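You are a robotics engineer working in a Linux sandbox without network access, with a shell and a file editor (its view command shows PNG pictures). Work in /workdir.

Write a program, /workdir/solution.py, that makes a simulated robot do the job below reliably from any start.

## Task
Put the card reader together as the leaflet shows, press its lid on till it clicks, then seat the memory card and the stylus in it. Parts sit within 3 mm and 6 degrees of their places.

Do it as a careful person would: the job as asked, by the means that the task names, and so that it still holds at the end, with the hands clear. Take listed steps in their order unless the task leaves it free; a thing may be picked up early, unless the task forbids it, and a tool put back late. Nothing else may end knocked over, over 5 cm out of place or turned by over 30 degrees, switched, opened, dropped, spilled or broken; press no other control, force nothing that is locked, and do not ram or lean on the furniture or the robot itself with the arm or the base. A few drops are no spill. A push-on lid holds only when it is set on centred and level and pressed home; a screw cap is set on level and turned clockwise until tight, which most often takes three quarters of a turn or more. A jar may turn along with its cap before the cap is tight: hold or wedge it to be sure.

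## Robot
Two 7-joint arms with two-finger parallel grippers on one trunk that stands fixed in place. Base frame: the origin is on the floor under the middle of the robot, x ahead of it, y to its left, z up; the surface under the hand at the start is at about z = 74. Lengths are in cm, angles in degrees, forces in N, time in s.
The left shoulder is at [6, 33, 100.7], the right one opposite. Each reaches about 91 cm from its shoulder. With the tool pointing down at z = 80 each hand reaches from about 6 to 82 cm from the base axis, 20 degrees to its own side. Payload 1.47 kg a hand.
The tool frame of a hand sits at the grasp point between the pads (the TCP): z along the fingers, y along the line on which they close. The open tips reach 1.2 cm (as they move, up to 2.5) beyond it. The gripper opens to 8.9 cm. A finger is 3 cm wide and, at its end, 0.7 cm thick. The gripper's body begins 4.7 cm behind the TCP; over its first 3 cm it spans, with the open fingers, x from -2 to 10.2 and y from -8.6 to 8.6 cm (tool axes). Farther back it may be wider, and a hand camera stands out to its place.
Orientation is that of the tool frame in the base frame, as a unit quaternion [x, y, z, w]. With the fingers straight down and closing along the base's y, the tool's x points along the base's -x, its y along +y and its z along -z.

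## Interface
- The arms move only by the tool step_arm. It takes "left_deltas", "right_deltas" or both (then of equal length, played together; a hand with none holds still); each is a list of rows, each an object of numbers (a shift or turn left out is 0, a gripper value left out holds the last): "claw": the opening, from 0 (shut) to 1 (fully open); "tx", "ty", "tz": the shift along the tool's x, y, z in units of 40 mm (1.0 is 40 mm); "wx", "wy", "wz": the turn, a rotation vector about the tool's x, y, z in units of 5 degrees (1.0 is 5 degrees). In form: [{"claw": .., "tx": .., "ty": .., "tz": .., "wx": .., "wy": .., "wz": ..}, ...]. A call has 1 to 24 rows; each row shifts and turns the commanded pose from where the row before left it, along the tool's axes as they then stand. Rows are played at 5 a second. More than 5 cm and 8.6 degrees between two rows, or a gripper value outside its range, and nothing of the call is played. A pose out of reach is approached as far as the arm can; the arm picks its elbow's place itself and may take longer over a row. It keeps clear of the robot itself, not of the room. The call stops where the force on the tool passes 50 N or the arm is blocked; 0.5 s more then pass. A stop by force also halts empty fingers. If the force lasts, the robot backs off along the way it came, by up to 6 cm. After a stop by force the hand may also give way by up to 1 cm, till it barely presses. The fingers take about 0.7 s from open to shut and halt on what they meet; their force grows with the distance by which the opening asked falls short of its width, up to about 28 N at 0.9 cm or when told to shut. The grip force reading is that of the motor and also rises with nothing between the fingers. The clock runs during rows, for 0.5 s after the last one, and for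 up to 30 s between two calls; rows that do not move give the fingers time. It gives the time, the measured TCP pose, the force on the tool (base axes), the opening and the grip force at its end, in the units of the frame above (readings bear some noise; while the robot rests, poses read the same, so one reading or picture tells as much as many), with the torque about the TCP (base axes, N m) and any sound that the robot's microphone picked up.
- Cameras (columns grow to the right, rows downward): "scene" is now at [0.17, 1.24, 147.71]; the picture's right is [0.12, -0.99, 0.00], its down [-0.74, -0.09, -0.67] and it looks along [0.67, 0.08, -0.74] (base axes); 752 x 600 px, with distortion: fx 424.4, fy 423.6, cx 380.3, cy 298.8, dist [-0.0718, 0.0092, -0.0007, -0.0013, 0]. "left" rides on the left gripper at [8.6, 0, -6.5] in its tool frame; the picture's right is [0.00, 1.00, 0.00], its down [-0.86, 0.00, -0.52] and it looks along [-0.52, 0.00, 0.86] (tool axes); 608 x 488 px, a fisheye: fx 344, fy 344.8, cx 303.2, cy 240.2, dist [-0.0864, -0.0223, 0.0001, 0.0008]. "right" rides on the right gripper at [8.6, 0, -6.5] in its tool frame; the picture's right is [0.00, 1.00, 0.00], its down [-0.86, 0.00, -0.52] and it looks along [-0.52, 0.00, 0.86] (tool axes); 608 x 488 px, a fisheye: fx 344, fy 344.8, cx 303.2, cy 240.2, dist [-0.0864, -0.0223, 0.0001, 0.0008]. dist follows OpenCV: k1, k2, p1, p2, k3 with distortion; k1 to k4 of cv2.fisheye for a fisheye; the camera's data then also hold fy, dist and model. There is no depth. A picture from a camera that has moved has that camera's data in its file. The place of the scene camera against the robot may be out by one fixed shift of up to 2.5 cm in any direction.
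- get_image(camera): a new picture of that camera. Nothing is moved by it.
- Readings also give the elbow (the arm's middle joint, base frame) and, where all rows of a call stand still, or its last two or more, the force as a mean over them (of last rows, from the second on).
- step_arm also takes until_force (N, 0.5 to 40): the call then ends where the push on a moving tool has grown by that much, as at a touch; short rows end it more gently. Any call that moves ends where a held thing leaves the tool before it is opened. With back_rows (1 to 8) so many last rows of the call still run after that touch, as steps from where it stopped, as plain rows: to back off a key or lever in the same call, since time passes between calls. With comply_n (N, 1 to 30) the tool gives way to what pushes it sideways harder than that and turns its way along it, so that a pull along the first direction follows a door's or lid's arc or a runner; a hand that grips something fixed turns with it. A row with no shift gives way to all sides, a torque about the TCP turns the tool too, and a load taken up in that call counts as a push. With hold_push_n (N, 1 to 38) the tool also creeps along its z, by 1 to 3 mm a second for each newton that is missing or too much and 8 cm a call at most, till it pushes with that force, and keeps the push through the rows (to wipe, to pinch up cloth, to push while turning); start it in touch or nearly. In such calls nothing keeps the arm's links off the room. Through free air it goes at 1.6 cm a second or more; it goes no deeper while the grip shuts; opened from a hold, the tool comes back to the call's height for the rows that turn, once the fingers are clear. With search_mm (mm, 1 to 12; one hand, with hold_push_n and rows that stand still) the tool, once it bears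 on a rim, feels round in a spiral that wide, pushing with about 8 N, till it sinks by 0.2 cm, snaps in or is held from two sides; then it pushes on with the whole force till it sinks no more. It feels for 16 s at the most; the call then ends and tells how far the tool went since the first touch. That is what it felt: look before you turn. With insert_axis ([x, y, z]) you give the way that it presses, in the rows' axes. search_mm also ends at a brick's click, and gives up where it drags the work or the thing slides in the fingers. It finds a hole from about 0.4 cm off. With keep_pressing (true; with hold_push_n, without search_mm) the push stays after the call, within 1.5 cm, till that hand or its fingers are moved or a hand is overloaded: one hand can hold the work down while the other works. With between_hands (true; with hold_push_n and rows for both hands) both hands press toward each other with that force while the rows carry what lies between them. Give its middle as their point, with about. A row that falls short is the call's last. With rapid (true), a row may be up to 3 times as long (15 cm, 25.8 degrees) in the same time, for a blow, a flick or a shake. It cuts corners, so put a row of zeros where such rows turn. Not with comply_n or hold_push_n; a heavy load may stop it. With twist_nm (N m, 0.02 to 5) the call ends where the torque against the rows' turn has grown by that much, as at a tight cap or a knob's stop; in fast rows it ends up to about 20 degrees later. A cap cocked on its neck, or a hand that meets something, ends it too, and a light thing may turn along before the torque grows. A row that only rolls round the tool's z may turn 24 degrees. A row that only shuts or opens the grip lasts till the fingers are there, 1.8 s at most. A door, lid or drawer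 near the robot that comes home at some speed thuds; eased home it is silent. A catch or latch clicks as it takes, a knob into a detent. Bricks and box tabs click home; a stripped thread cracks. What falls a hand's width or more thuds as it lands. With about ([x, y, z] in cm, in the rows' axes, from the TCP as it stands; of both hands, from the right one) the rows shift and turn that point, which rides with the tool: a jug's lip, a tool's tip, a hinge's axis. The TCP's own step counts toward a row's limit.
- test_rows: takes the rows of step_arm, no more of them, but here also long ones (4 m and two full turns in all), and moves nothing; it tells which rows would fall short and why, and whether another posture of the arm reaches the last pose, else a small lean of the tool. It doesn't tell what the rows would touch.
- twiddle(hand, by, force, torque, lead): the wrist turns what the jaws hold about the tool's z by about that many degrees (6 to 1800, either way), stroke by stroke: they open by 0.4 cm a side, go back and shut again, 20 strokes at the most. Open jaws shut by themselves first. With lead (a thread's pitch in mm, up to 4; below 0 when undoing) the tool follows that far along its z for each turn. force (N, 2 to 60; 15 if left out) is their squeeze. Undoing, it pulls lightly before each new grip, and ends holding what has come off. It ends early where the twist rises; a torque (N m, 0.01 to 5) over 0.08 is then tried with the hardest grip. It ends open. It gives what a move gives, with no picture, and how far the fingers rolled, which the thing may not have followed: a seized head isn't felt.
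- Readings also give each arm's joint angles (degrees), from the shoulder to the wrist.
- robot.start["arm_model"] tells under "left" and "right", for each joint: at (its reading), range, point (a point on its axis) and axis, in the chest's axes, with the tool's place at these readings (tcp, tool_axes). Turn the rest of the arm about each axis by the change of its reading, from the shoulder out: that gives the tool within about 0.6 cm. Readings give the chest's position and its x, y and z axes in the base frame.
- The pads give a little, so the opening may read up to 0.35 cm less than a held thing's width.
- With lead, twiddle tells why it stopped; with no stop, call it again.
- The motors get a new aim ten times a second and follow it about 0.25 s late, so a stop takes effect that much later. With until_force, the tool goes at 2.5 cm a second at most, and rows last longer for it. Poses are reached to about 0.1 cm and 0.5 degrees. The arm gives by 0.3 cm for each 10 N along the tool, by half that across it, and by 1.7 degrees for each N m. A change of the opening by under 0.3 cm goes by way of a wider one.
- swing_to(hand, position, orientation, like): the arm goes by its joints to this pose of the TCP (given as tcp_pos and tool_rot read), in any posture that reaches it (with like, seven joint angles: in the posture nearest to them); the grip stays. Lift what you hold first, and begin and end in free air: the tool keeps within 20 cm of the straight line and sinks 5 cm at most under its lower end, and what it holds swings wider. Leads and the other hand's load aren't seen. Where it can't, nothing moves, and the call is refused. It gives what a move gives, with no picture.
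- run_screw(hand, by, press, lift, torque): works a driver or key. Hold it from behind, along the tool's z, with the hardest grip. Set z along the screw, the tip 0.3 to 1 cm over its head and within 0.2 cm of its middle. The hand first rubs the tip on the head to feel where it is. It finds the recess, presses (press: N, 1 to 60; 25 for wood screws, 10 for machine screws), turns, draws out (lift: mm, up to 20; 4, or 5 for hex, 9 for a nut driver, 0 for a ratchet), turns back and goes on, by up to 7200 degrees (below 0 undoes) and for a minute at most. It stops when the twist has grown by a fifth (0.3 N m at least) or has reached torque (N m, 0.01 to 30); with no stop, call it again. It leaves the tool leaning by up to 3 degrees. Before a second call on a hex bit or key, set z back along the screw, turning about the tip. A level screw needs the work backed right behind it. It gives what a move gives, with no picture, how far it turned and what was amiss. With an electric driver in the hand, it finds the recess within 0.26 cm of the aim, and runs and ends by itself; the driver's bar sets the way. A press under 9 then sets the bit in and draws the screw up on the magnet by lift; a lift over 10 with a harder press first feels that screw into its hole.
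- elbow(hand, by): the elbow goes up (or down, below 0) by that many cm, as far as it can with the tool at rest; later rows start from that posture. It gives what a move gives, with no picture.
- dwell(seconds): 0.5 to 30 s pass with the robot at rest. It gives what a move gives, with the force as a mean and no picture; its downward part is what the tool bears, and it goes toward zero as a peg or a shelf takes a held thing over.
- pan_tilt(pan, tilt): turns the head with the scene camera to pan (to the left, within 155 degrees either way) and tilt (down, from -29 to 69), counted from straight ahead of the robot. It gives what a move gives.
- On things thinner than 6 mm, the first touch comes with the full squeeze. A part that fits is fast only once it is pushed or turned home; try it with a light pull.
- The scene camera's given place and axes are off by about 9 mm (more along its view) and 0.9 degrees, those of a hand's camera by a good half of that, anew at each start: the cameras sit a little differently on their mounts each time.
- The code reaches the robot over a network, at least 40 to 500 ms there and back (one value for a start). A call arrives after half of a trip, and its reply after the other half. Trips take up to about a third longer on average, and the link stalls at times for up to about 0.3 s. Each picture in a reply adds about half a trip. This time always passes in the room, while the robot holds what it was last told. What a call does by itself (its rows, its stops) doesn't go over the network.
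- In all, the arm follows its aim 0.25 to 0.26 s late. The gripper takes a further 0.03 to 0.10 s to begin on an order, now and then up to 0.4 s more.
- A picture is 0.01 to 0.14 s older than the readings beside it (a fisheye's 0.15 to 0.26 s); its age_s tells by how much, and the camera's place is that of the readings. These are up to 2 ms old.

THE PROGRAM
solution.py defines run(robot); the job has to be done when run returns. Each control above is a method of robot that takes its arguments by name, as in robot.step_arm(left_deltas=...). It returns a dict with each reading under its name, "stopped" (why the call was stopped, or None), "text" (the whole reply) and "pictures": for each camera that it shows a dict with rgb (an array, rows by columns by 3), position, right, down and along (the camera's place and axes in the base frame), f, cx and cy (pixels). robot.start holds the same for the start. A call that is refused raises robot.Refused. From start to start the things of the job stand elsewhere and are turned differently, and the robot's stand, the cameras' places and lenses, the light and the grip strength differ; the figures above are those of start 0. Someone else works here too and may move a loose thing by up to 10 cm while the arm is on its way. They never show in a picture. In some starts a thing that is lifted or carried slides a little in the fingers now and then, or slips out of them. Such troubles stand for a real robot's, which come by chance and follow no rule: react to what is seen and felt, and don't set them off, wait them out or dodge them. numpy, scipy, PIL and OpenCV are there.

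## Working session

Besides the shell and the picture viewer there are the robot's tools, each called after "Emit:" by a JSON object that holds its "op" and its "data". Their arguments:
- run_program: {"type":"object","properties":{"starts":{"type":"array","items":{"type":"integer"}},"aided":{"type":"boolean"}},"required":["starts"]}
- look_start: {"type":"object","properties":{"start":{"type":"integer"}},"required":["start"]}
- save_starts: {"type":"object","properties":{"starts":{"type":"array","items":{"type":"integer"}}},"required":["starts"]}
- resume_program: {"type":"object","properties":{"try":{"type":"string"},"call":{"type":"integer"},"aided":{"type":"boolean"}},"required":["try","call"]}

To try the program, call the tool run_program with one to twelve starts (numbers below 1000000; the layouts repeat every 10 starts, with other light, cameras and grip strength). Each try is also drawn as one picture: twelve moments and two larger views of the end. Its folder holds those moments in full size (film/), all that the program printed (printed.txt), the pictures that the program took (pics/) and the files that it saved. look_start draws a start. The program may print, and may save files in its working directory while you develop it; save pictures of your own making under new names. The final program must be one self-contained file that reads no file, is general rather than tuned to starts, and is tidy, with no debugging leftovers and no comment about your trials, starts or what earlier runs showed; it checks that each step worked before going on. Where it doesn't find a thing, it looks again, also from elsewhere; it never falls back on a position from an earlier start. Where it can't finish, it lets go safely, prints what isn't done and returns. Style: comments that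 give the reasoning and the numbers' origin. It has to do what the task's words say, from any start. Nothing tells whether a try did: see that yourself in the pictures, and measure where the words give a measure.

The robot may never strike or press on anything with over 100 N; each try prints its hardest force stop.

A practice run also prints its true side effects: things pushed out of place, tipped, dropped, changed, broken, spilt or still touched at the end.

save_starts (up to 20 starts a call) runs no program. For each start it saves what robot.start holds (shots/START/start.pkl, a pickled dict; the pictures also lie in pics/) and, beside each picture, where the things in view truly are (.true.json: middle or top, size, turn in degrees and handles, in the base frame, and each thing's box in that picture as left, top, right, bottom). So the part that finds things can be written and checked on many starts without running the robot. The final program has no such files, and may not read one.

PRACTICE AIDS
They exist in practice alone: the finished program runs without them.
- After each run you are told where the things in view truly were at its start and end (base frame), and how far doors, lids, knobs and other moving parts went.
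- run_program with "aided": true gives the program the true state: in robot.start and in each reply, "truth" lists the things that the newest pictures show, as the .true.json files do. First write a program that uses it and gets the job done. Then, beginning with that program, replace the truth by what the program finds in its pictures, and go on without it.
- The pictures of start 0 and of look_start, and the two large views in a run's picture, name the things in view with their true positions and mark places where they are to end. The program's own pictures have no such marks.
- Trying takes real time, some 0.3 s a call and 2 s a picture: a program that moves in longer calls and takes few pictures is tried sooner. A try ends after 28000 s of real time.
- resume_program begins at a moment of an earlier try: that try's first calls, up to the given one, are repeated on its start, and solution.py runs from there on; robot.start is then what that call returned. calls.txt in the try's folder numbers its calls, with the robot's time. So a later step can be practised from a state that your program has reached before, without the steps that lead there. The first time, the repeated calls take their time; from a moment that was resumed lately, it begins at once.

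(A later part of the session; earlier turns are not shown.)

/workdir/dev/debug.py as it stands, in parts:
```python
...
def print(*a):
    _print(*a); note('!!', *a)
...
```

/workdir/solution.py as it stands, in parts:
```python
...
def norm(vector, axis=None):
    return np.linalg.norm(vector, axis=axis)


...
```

Emit:
{"op": "run_program", "data": {"starts": [118230,229341,330452,441563,552674,663785,774896,885907,996018,107129], "aided": false}}

```text
start 118230: the program ran to its end; ended at 728 s after 287 calls; force stops 0; side effects: none; picture: runs/035_start118230/film.png
truly, at the start (base frame, cm): reader shell middle [67.7, -1.1, 74.6], turned -98.0 degrees; circuit board middle [58.3, -1.9, 74.8], turned -156.0 degrees; battery pack middle [53.8, 14.2, 74.9], turned -7.0 degrees; brass sleeve middle [49.3, -4.8, 75.4], turned -64.0 degrees; red button middle [52.3, -0.2, 75.1], turned 164.0 degrees; light pipe middle [68.4, -18.6, 75.2], turned -106.0 degrees; memory card middle [72.0, -13.5, 76.0], turned -90.0 degrees; reader stylus tool middle [68.7, -2.4, 75.6], turned -13.0 degrees; reader lid middle [72.2, 12.4, 75.2], turned -98.0 degrees
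truly, at the end (base frame, cm): reader shell middle [40.0, 3.8, 74.6], turned 0.0 degrees; brass sleeve middle [42.9, 5.3, 75.7], turned 62.0 degrees; red button middle [37.3, 3.0, 76.4], turned 41.0 degrees; light pipe middle [39.4, 2.9, 76.1], turned -90.0 degrees; memory card middle [38.4, 5.0, 76.6], turned -1.0 degrees; reader stylus tool middle [42.9, 5.3, 77.7], turned 0.0 degrees; reader lid middle [40.0, 3.8, 75.8], turned 0.0 degrees
The card reader is put together.

start 229341: the program ran to its end; ended at 647 s after 295 calls; force stops 0; side effects: none; picture: runs/035_start229341/film.png
truly, at the start (base frame, cm): reader shell middle [64.0, 7.6, 74.6], turned -64.0 degrees; circuit board middle [54.6, 16.2, 74.8], turned 1.0 degrees; battery pack middle [43.7, 9.7, 74.9], turned -60.0 degrees; brass sleeve middle [53.3, -8.4, 75.4], turned 59.0 degrees; red button middle [58.0, -3.2, 75.1], turned 32.0 degrees; light pipe middle [58.1, -11.6, 75.2], turned 44.0 degrees; memory card middle [72.0, -3.5, 76.0], turned -90.0 degrees; reader stylus tool middle [65.6, 4.8, 76.2], turned -54.0 degrees; reader lid middle [73.9, 42.8, 75.2], turned -3.0 degrees; leaflet middle [86.2, 2.1, 87.3], turned -84.0 degrees
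truly, at the end (base frame, cm): reader shell middle [41.4, -4.2, 74.6], turned 1.0 degrees; brass sleeve middle [44.3, -2.6, 75.7], turned -90.0 degrees; red button middle [38.7, -5.1, 76.4], turned -162.0 degrees; light pipe middle [40.8, -5.1, 76.1], turned -97.0 degrees; memory card middle [39.8, -3.0, 76.6], turned 1.0 degrees; reader stylus tool middle [44.3, -2.7, 77.7], turned 1.0 degrees; reader lid middle [41.4, -4.2, 75.8], turned 1.0 degrees
The card reader is put together.

start 330452: the program ran to its end; ended at 766 s after 314 calls; force stops 0; side effects: none; picture: runs/035_start330452/film.png
truly, at the start (base frame, cm): reader shell middle [69.6, 9.3, 74.6], turned -122.0 degrees; circuit board middle [78.3, 29.5, 74.8], turned 130.0 degrees; battery pack middle [60.6, 19.9, 74.9], turned 30.0 degrees; brass sleeve middle [78.5, 1.0, 75.4], turned -132.0 degrees; red button middle [59.5, -17.0, 75.1], turned -2.0 degrees; light pipe middle [63.9, -18.0, 75.2], turned -172.0 degrees; memory card middle [77.0, -8.5, 76.0], turned -90.0 degrees; reader stylus tool middle [70.3, 7.5, 75.7], turned -140.0 degrees; reader lid middle [60.9, -2.8, 75.2], turned 171.0 degrees
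truly, at the end (base frame, cm): reader shell middle [44.3, -0.5, 74.6], turned 0.0 degrees; brass sleeve middle [47.2, 1.0, 75.7], turned 99.0 degrees; red button middle [41.6, -1.3, 76.4], turned -111.0 degrees; light pipe middle [43.7, -1.4, 76.1], turned 71.0 degrees; memory card middle [42.7, 0.7, 76.6], turned 0.0 degrees; reader stylus tool middle [47.1, 1.0, 77.7], turned 1.0 degrees; reader lid middle [44.3, -0.5, 75.9], turned 0.0 degrees
Setback with the battery: the battery lies differently from what was thought.
The card reader is put together.

start 441563: the program ran to its end; ended at 865 s after 376 calls; force stops 0; side effects: none; picture: runs/035_start441563/film.png
truly, at the start (base frame, cm): reader shell middle [48.8, -14.1, 74.6], turned 12.0 degrees; circuit board middle [59.1, 26.1, 75.4], turned 32.0 degrees; battery pack middle [60.0, 14.1, 74.9], turned -91.0 degrees; brass sleeve middle [59.3, 18.9, 75.4], turned 140.0 degrees; red button middle [42.9, 5.6, 75.1], turned 164.0 degrees; light pipe middle [56.5, -1.5, 75.2], turned 48.0 degrees; memory card middle [67.0, 1.5, 76.0], turned -90.0 degrees; reader stylus tool middle [67.1, -5.4, 77.4], turned -13.0 degrees; reader lid middle [58.6, 6.5, 75.2], turned 174.0 degrees; leaflet middle [79.2, 18.9, 87.3], turned -89.0 degrees
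truly, at the end (base frame, cm): reader shell middle [45.0, -6.9, 74.6], turned -1.0 degrees; memory card middle [43.4, -5.7, 76.6], turned -1.0 degrees; reader stylus tool middle [47.9, -5.4, 77.7], turned -1.0 degrees; reader lid middle [45.0, -6.9, 75.8], turned -1.0 degrees
Setback with the battery: a part has slipped out of the fingers.
Setback with the sleeve: a part has slipped out of the fingers.
Setback with the card: a part has slipped out of the fingers.
The card reader is put together.

start 552674: the program ran to its end; ended at 688 s after 315 calls; force stops 0; side effects: none; picture: runs/035_start552674/film.png
truly, at the start (base frame, cm): reader shell middle [66.1, 1.3, 74.6], turned -96.0 degrees; circuit board middle [70.9, 2.2, 75.5], turned -60.0 degrees; battery pack middle [64.7, 22.2, 74.9], turned 90.0 degrees; brass sleeve middle [74.4, 9.9, 75.4], turned -158.0 degrees; red button middle [67.9, -28.2, 75.1], turned 169.0 degrees; light pipe middle [76.7, 3.8, 75.2], turned 111.0 degrees; memory card middle [72.0, -13.5, 76.0], turned -90.0 degrees; reader stylus tool middle [62.8, 1.8, 75.4], turned -137.0 degrees; reader lid middle [52.9, 10.8, 75.2], turned -141.0 degrees
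truly, at the end (base frame, cm): reader shell middle [43.3, -4.5, 74.6], turned 2.0 degrees; brass sleeve middle [46.2, -2.9, 75.7], turned 69.0 degrees; red button middle [40.7, -5.4, 76.4], turned -170.0 degrees; light pipe middle [42.8, -5.4, 76.1], turned 157.0 degrees; memory card middle [41.7, -3.3, 76.6], turned 2.0 degrees; reader stylus tool middle [46.2, -2.9, 77.7], turned 3.0 degrees; reader lid middle [43.3, -4.5, 75.8], turned 2.0 degrees
The card reader is put together.

start 663785: the program ran to its end; ended at 725 s after 293 calls; force stops 0; side effects: none; picture: runs/035_start663785/film.png
truly, at the start (base frame, cm): reader shell middle [64.7, -14.4, 74.6], turned -86.0 degrees; circuit board middle [73.7, -11.8, 74.8], turned -93.0 degrees; battery pack middle [55.5, 20.1, 74.9], turned -46.0 degrees; brass sleeve middle [74.1, -24.6, 75.4], turned -142.0 degrees; red button middle [49.3, -16.6, 75.1], turned 54.0 degrees; light pipe middle [71.3, -4.5, 75.2], turned -160.0 degrees; memory card middle [72.0, -23.5, 76.0], turned -90.0 degrees; reader stylus tool middle [63.7, -18.6, 75.5], turned 146.0 degrees; reader lid middle [69.5, 4.7, 75.2], turned 106.0 degrees
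truly, at the end (base frame, cm): reader shell middle [46.0, 0.1, 74.6], turned -1.0 degrees; brass sleeve middle [48.9, 1.6, 75.7], turned -140.0 degrees; red button middle [43.3, -0.6, 76.4], turned 157.0 degrees; light pipe middle [45.4, -0.8, 76.1], turned -8.0 degrees; memory card middle [44.4, 1.3, 76.6], turned -1.0 degrees; reader stylus tool middle [48.9, 1.6, 77.7], turned -1.0 degrees; reader lid middle [46.0, 0.1, 75.8], turned -1.0 degrees
Setback with the sleeve: the sleeve lies differently from what was thought.
The card reader is put together.

start 774896: the program ran to its end; ended at 671 s after 301 calls; force stops 0; side effects: none; picture: runs/035_start774896/film.png
truly, at the start (base frame, cm): reader shell middle [62.9, -3.3, 74.6], turned 49.0 degrees; circuit board middle [52.0, 18.8, 74.8], turned -179.0 degrees; battery pack middle [50.4, 10.8, 74.9], turned 57.0 degrees; brass sleeve middle [55.1, -24.6, 75.4], turned 76.0 degrees; red button middle [40.6, -25.0, 75.1], turned 152.0 degrees; light pipe middle [64.1, -15.5, 75.2], turned -133.0 degrees; memory card middle [67.0, -18.5, 76.0], turned -90.0 degrees; reader stylus tool middle [57.9, -17.4, 75.0], turned -81.0 degrees; reader lid middle [65.1, 31.4, 75.2], turned 161.0 degrees
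truly, at the end (base frame, cm): reader shell middle [46.4, -2.6, 74.6], turned 3.0 degrees; brass sleeve middle [49.1, -0.9, 75.7], turned 136.0 degrees; red button middle [43.7, -3.6, 76.4], turned -103.0 degrees; light pipe middle [45.8, -3.5, 76.1], turned 38.0 degrees; memory card middle [44.7, -1.5, 76.6], turned 3.0 degrees; reader stylus tool middle [49.1, -0.9, 77.7], turned 4.0 degrees; reader lid middle [46.4, -2.6, 75.8], turned 3.0 degrees
Setback with the button: the fingers missed the button.
The card reader is put together.

start 885907: the program ran to its end; ended at 914 s after 354 calls; force stops 0; side effects: none; picture: runs/035_start885907/film.png
truly, at the start (base frame, cm): reader shell middle [44.7, -11.9, 74.6], turned 78.0 degrees; circuit board middle [70.4, 5.5, 74.8], turned -146.0 degrees; battery pack middle [58.3, 6.6, 74.9], turned 120.0 degrees; brass sleeve middle [67.4, -4.6, 75.4], turned 93.0 degrees; red button middle [72.7, 11.3, 75.1], turned 18.0 degrees; light pipe middle [58.7, -6.4, 75.2], turned 32.0 degrees; memory card middle [72.0, -13.5, 76.0], turned -90.0 degrees; reader stylus tool middle [85.6, -24.5, 75.0], turned 28.0 degrees; reader lid middle [50.9, 16.5, 75.2], turned -72.0 degrees
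truly, at the end (base frame, cm): reader shell middle [46.5, 0.0, 74.6], turned -1.0 degrees; brass sleeve middle [49.4, 1.5, 75.7], turned 64.0 degrees; red button middle [43.8, -0.7, 76.4], turned 122.0 degrees; light pipe middle [45.9, -0.8, 76.1], turned -92.0 degrees; memory card middle [44.9, 1.2, 76.6], turned -1.0 degrees; reader stylus tool middle [49.4, 1.5, 77.7], turned 0.0 degrees; reader lid middle [46.5, 0.0, 75.8], turned -1.0 degrees
Setback with the shell: a part has slipped out of the fingers.
The card reader is put together.

start 996018: the program ran to its end; ended at 1064 s after 418 calls; force stops 0; side effects: none; picture: runs/035_start996018/film.png
truly, at the start (base frame, cm): reader shell middle [49.7, -14.2, 74.6], turned -75.0 degrees; circuit board middle [63.6, 11.0, 74.8], turned -134.0 degrees; battery pack middle [74.7, 23.2, 74.9], turned 40.0 degrees; brass sleeve middle [64.3, 1.3, 75.4], turned -179.0 degrees; red button middle [57.7, 5.5, 75.1], turned 123.0 degrees; light pipe middle [73.8, -12.6, 74.5], turned -170.0 degrees; memory card middle [72.2, -8.5, 76.0], turned -90.0 degrees; reader stylus tool middle [66.9, -14.4, 75.0], turned -166.0 degrees; reader lid middle [50.9, 13.6, 75.2], turned 60.0 degrees
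truly, at the end (base frame, cm): reader shell middle [44.3, -1.7, 74.6], turned 0.0 degrees; brass sleeve middle [47.2, -0.2, 75.7], turned -169.0 degrees; red button middle [41.6, -2.5, 76.4], turned 101.0 degrees; light pipe middle [43.7, -2.7, 76.1], turned 91.0 degrees; memory card middle [42.7, -0.5, 76.6], turned -1.0 degrees; reader stylus tool middle [47.1, -0.2, 77.7], turned -1.0 degrees; reader lid middle [44.3, -1.7, 75.8], turned 0.0 degrees
Setback with the battery: a part has slipped out of the fingers.
Setback with the stylus: the fingers missed the stylus.
The card reader is put together.

start 107129: the program ran to its end; ended at 767 s after 329 calls; force stops 0; side effects: none; picture: runs/035_start107129/film.png
truly, at the start (base frame, cm): reader shell middle [61.6, 1.5, 74.6], turned -84.0 degrees; circuit board middle [49.5, 5.6, 74.8], turned 16.0 degrees; battery pack middle [46.9, 22.1, 74.9], turned 150.0 degrees; brass sleeve middle [64.2, -13.4, 75.4], turned 127.0 degrees; red button middle [63.0, -19.9, 75.1], turned -43.0 degrees; light pipe middle [67.4, 4.2, 75.2], turned -33.0 degrees; memory card middle [67.0, -8.5, 76.0], turned -90.0 degrees; reader stylus tool middle [59.8, 2.3, 76.3], turned -130.0 degrees; reader lid middle [63.1, 13.3, 75.2], turned -14.0 degrees; leaflet middle [87.0, 11.4, 87.3], turned -70.0 degrees
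truly, at the end (base frame, cm): reader shell middle [42.1, -8.0, 74.6], turned 1.0 degrees; brass sleeve middle [45.0, -6.4, 75.7], turned 5.0 degrees; red button middle [39.4, -8.8, 76.4], turned -150.0 degrees; light pipe middle [41.5, -8.9, 76.1], turned 175.0 degrees; memory card middle [40.5, -6.9, 76.6], turned 1.0 degrees; reader stylus tool middle [45.0, -6.4, 77.7], turned 1.0 degrees; reader lid middle [42.1, -8.0, 75.8], turned 1.0 degrees
Setback with the shell: the fingers met something on their way to the stylus.
Setback with the board: the board lies differently from what was thought.
The card reader is put together.
```

```bash
cd /workdir && cmp solution.py runs/035_start107129/solution.py && cmp solution.py runs/034_start5000/solution.py && echo "same file in both batches"
python dev/check.py 035 118230:40.0,3.8 229341:41.4,-4.2 330452:44.3,-0.5 441563:45.0,-6.9 552674:43.3,-4.5 && cp /tmp/a.png /tmp/b.png && python dev/check.py 035 663785:46.0,0.1 774896:46.4,-2.6 885907:46.5,0.0 996018:44.3,-1.7 107129:42.1,-8.0
python - <<'E'
import numpy as np,glob,collections,re
R={118230:((40.0,3.8,0),dict(sleeve=(42.9,5.3),button=(37.3,3.0),pipe=(39.4,2.9),card=(38.4,5.0),stylus=(42.9,5.3))),
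229341:((41.4,-4.2,1),dict(sleeve=(44.3,-2.6),button=(38.7,-5.1),pipe=(40.8,-5.1),card=(39.8,-3.0),stylus=(44.3,-2.7))),
330452:((44.3,-.5,0),dict(sleeve=(47.2,1.0),button=(41.6,-1.3),pipe=(43.7,-1.4),card=(42.7,.7),stylus=(47.1,1.0))),
441563:((45.0,-6.9,-1),dict(card=(43.4,-5.7),stylus=(47.9,-5.4))),
552674:((43.3,-4.5,2),dict(sleeve=(46.2,-2.9),button=(40.7,-5.4),pipe=(42.8,-5.4),card=(41.7,-3.3),stylus=(46.2,-2.9))),
663785:((46.0,.1,-1),dict(sleeve=(48.9,1.6),button=(43.3,-.6),pipe=(45.4,-.8),card=(44.4,1.3),stylus=(48.9,1.6))),
774896:((46.4,-2.6,3),dict(sleeve=(49.1,-.9),button=(43.7,-3.6),pipe=(45.8,-3.5),card=(44.7,-1.5),stylus=(49.1,-.9))),
885907:((46.5,0,-1),dict(sleeve=(49.4,1.5),button=(43.8,-.7),pipe=(45.9,-.8),card=(44.9,1.2),stylus=(49.4,1.5))),
996018:((44.3,-1.7,0),dict(sleeve=(47.2,-.2),button=(41.6,-2.5),pipe=(43.7,-2.7),card=(42.7,-.5),stylus=(47.1,-.2))),
107129:((42.1,-8.0,1),dict(sleeve=(45.0,-6.4),button=(39.4,-8.8),pipe=(41.5,-8.9),card=(40.5,-6.9),stylus=(45.0,-6.4)))}
S=dict(sleeve=(2.9,1.5),button=(-2.7,-.8),pipe=(-.6,-.9),card=(-1.6,1.2),stylus=(2.9,1.5))
for s,((x,y,a),P) in R.items():
    c,n=np.cos(np.radians(a)),np.sin(np.radians(a))
    print(s,'worst mm %.1f'%max(10*np.linalg.norm(np.array([[c,n],[-n,c]])@(np.array(p)-[x,y])-S[k]) for k,p in P.items()))
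    L=[l.split() for l in open(f'/workdir/runs/035_start{s}/calls.txt') if l[0].isdigit()]
    t=[float(l[1]) for l in L];k=[l[3] for l in L];d=[0]+[round(b-a,1) for a,b in zip(t,t[1:])]
    pairs=[i for i in range(len(k)-1) if k[i]==k[i+1]=='get_image']
    for a,b in zip(pairs,pairs[1:]):
        if 'get_image' not in k[a+2:b] and b-a>=13: print('    ',a,[x if kk=='step_arm' else kk for x,kk in zip(d[a+2:b],k[a+2:b])])
C=collections.Counter();N=collections.Counter()
for f in glob.glob('/workdir/runs/03[45]_start*/printed.txt'):
    kinds=[re.sub(r'\b(shell|board|battery|sleeve|button|pipe|lid|card|stylus)\b','X',l.split(': ',1)[1].strip()) for l in open(f) if l.startswith('Setback')]
    C.update(kinds);N.update(set(kinds))
for k in C: print(C[k],'times in',N[k],'tries:',k)
E
```

```text
same file in both batches
118230 worst mm 0.0
     206 [6.4, 3.2, 3.6, 1.6, 2.3, 1.7, 6.1, 1.7, 5.5, 2.4, 3.1, 3.2, 1.3, 3.1, 1.8]
229341 worst mm 0.6
     215 [6.0, 2.8, 1.4, 1.9, 1.5, 5.8, 5.3, 2.1, 3.2, 3.0, 1.0, 2.8, 1.7]
330452 worst mm 1.0
     227 [6.8, 'elbow', 3.9, 1.5, 2.2, 1.5, 6.2, 1.9, 5.3, 2.3, 3.4, 3.2, 1.1, 2.7, 1.8]
441563 worst mm 0.6
     239 [5.9, 3.3, 1.4, 2.0, 1.4, 5.9, 1.8, 5.3, 2.2, 3.2, 3.0, 1.8, 2.6, 2.0]
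552674 worst mm 0.7
     239 [5.9, 2.9, 1.3, 2.0, 1.3, 5.8, 1.8, 5.2, 2.1, 3.1, 3.0, 1.0, 2.8, 1.5]
663785 worst mm 0.6
     214 [6.1, 3.4, 1.6, 2.2, 1.6, 6.1, 2.0, 5.4, 2.7, 3.4, 3.1, 2.0, 2.8, 1.7]
774896 worst mm 1.3
     220 [6.4, 3.7, 1.4, 1.9, 1.4, 6.1, 1.7, 5.3, 2.1, 2.8, 3.0, 1.0, 2.8, 1.5]
885907 worst mm 0.9
     246 [7.2, 3.5, 1.7, 2.3, 1.6, 6.4, 2.2, 5.5, 2.5, 3.6, 3.2, 1.4, 3.1, 1.8]
996018 worst mm 1.0
     284 [5.3, 4.0, 1.5, 2.1, 1.5, 5.9, 1.7, 5.4, 2.2, 3.2, 3.1, 1.2, 2.9, 1.7]
107129 worst mm 0.7
     245 [5.6, 3.4, 1.6, 2.1, 1.5, 6.0, 1.5, 5.4, 2.2, 3.4, 3.1, 1.9, 2.7, 1.7]
24 times in 8 tries: a part has slipped out of the fingers.
8 times in 6 tries: the X lies differently from what was thought.
2 times in 2 tries: the fingers met something on their way to the X.
4 times in 4 tries: the fingers missed the X.
1 times in 1 tries: the X does not go in.
```

View /tmp/b.png

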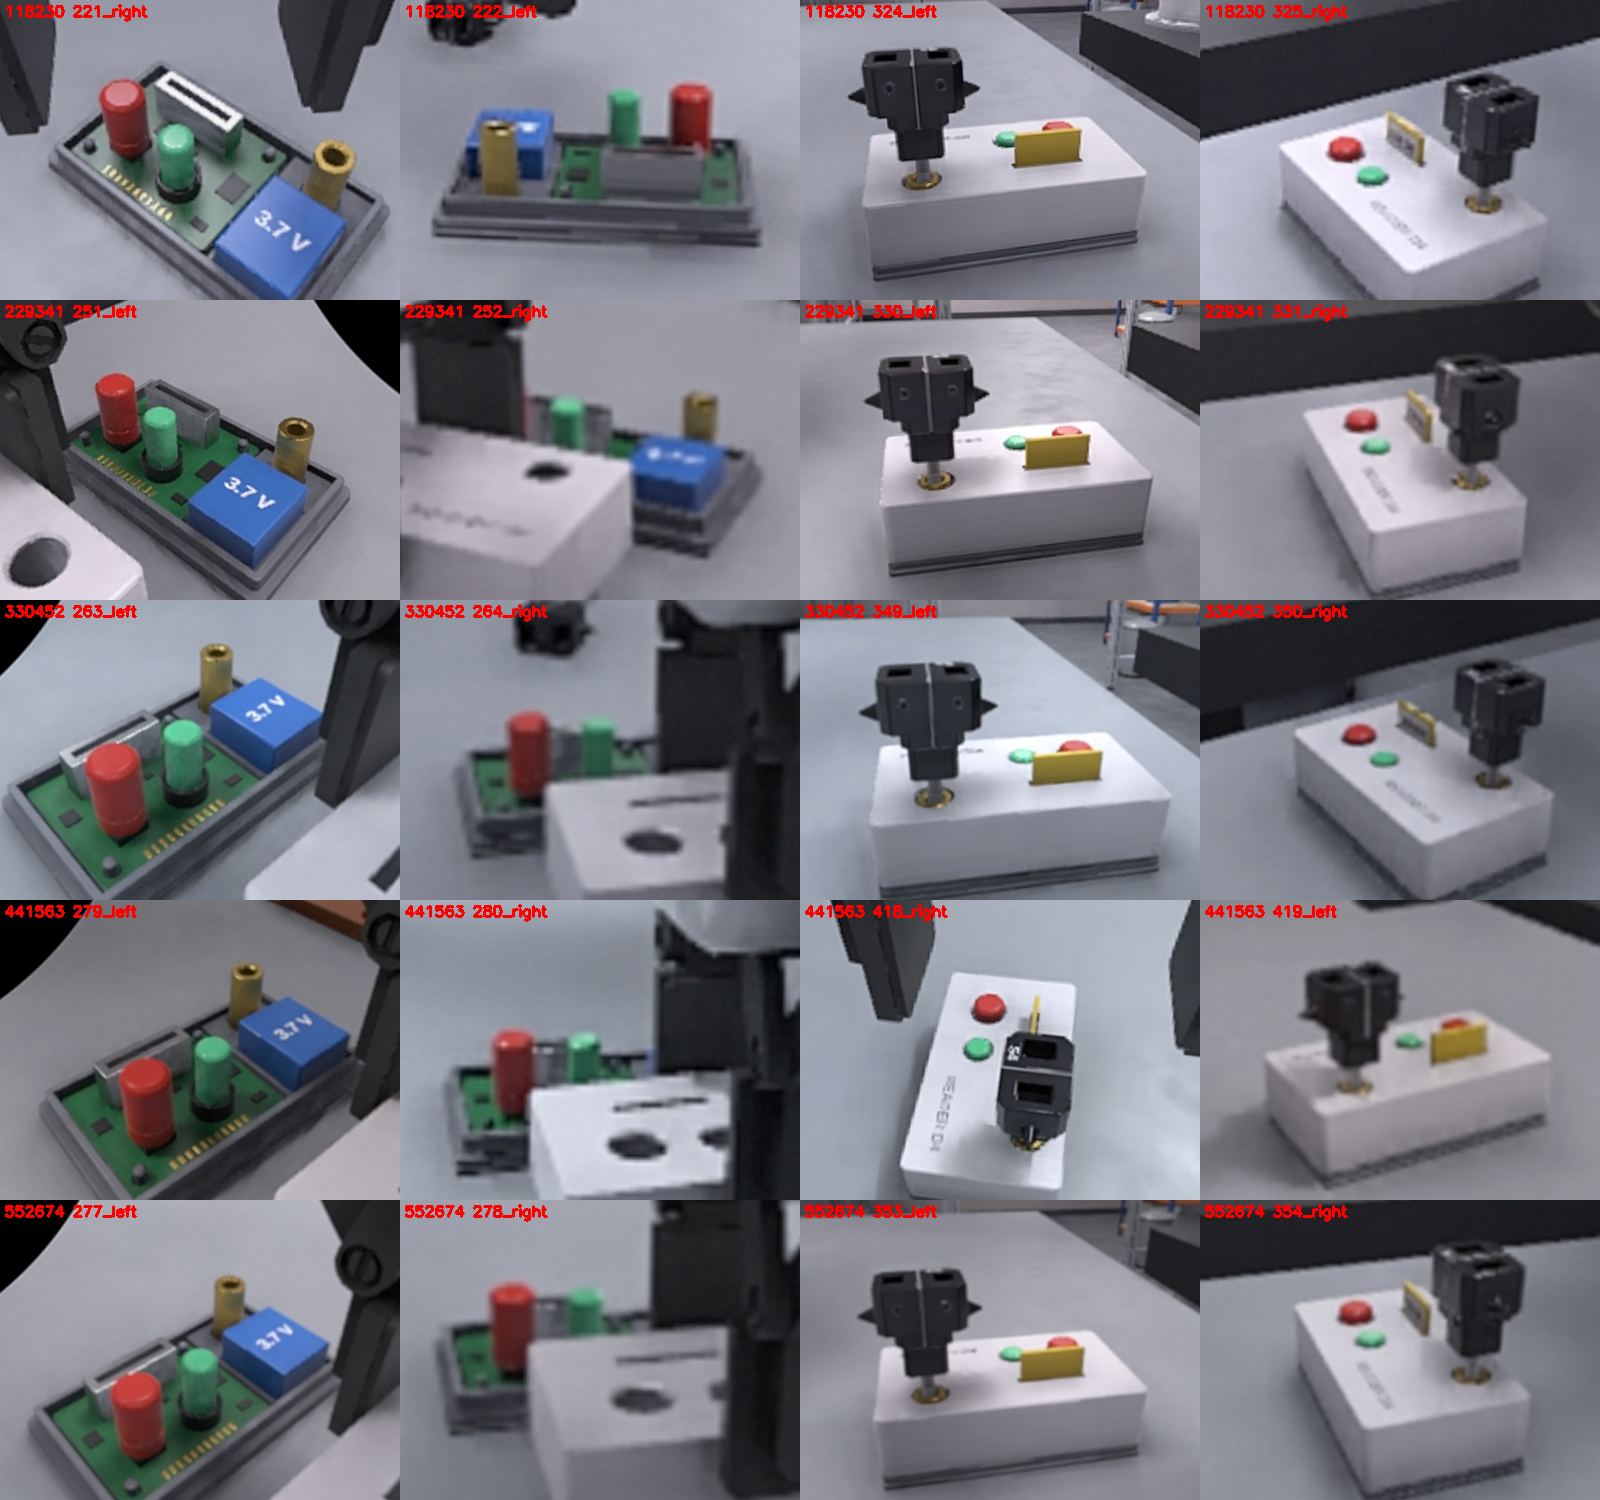

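View /tmp/a.png

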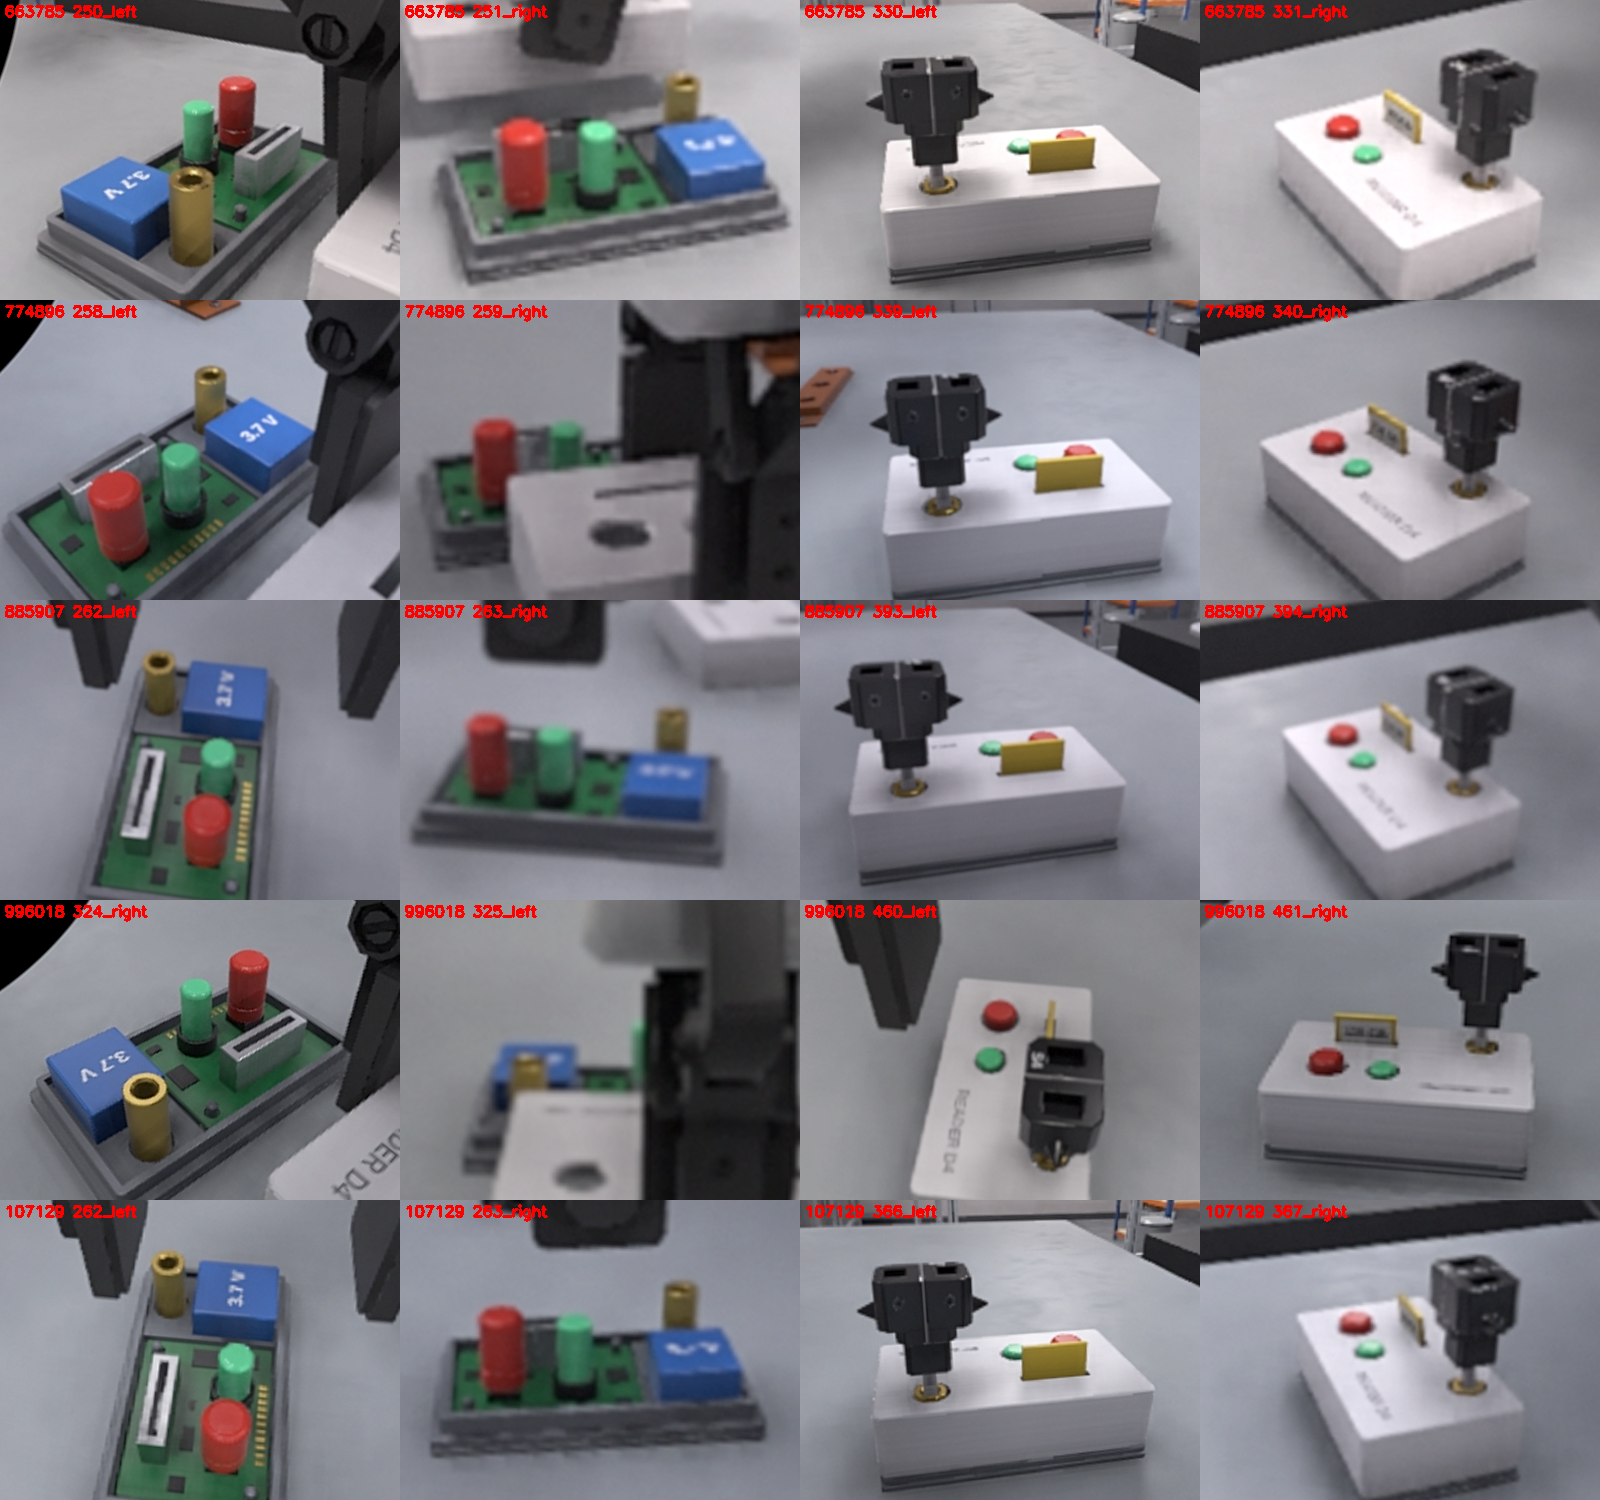

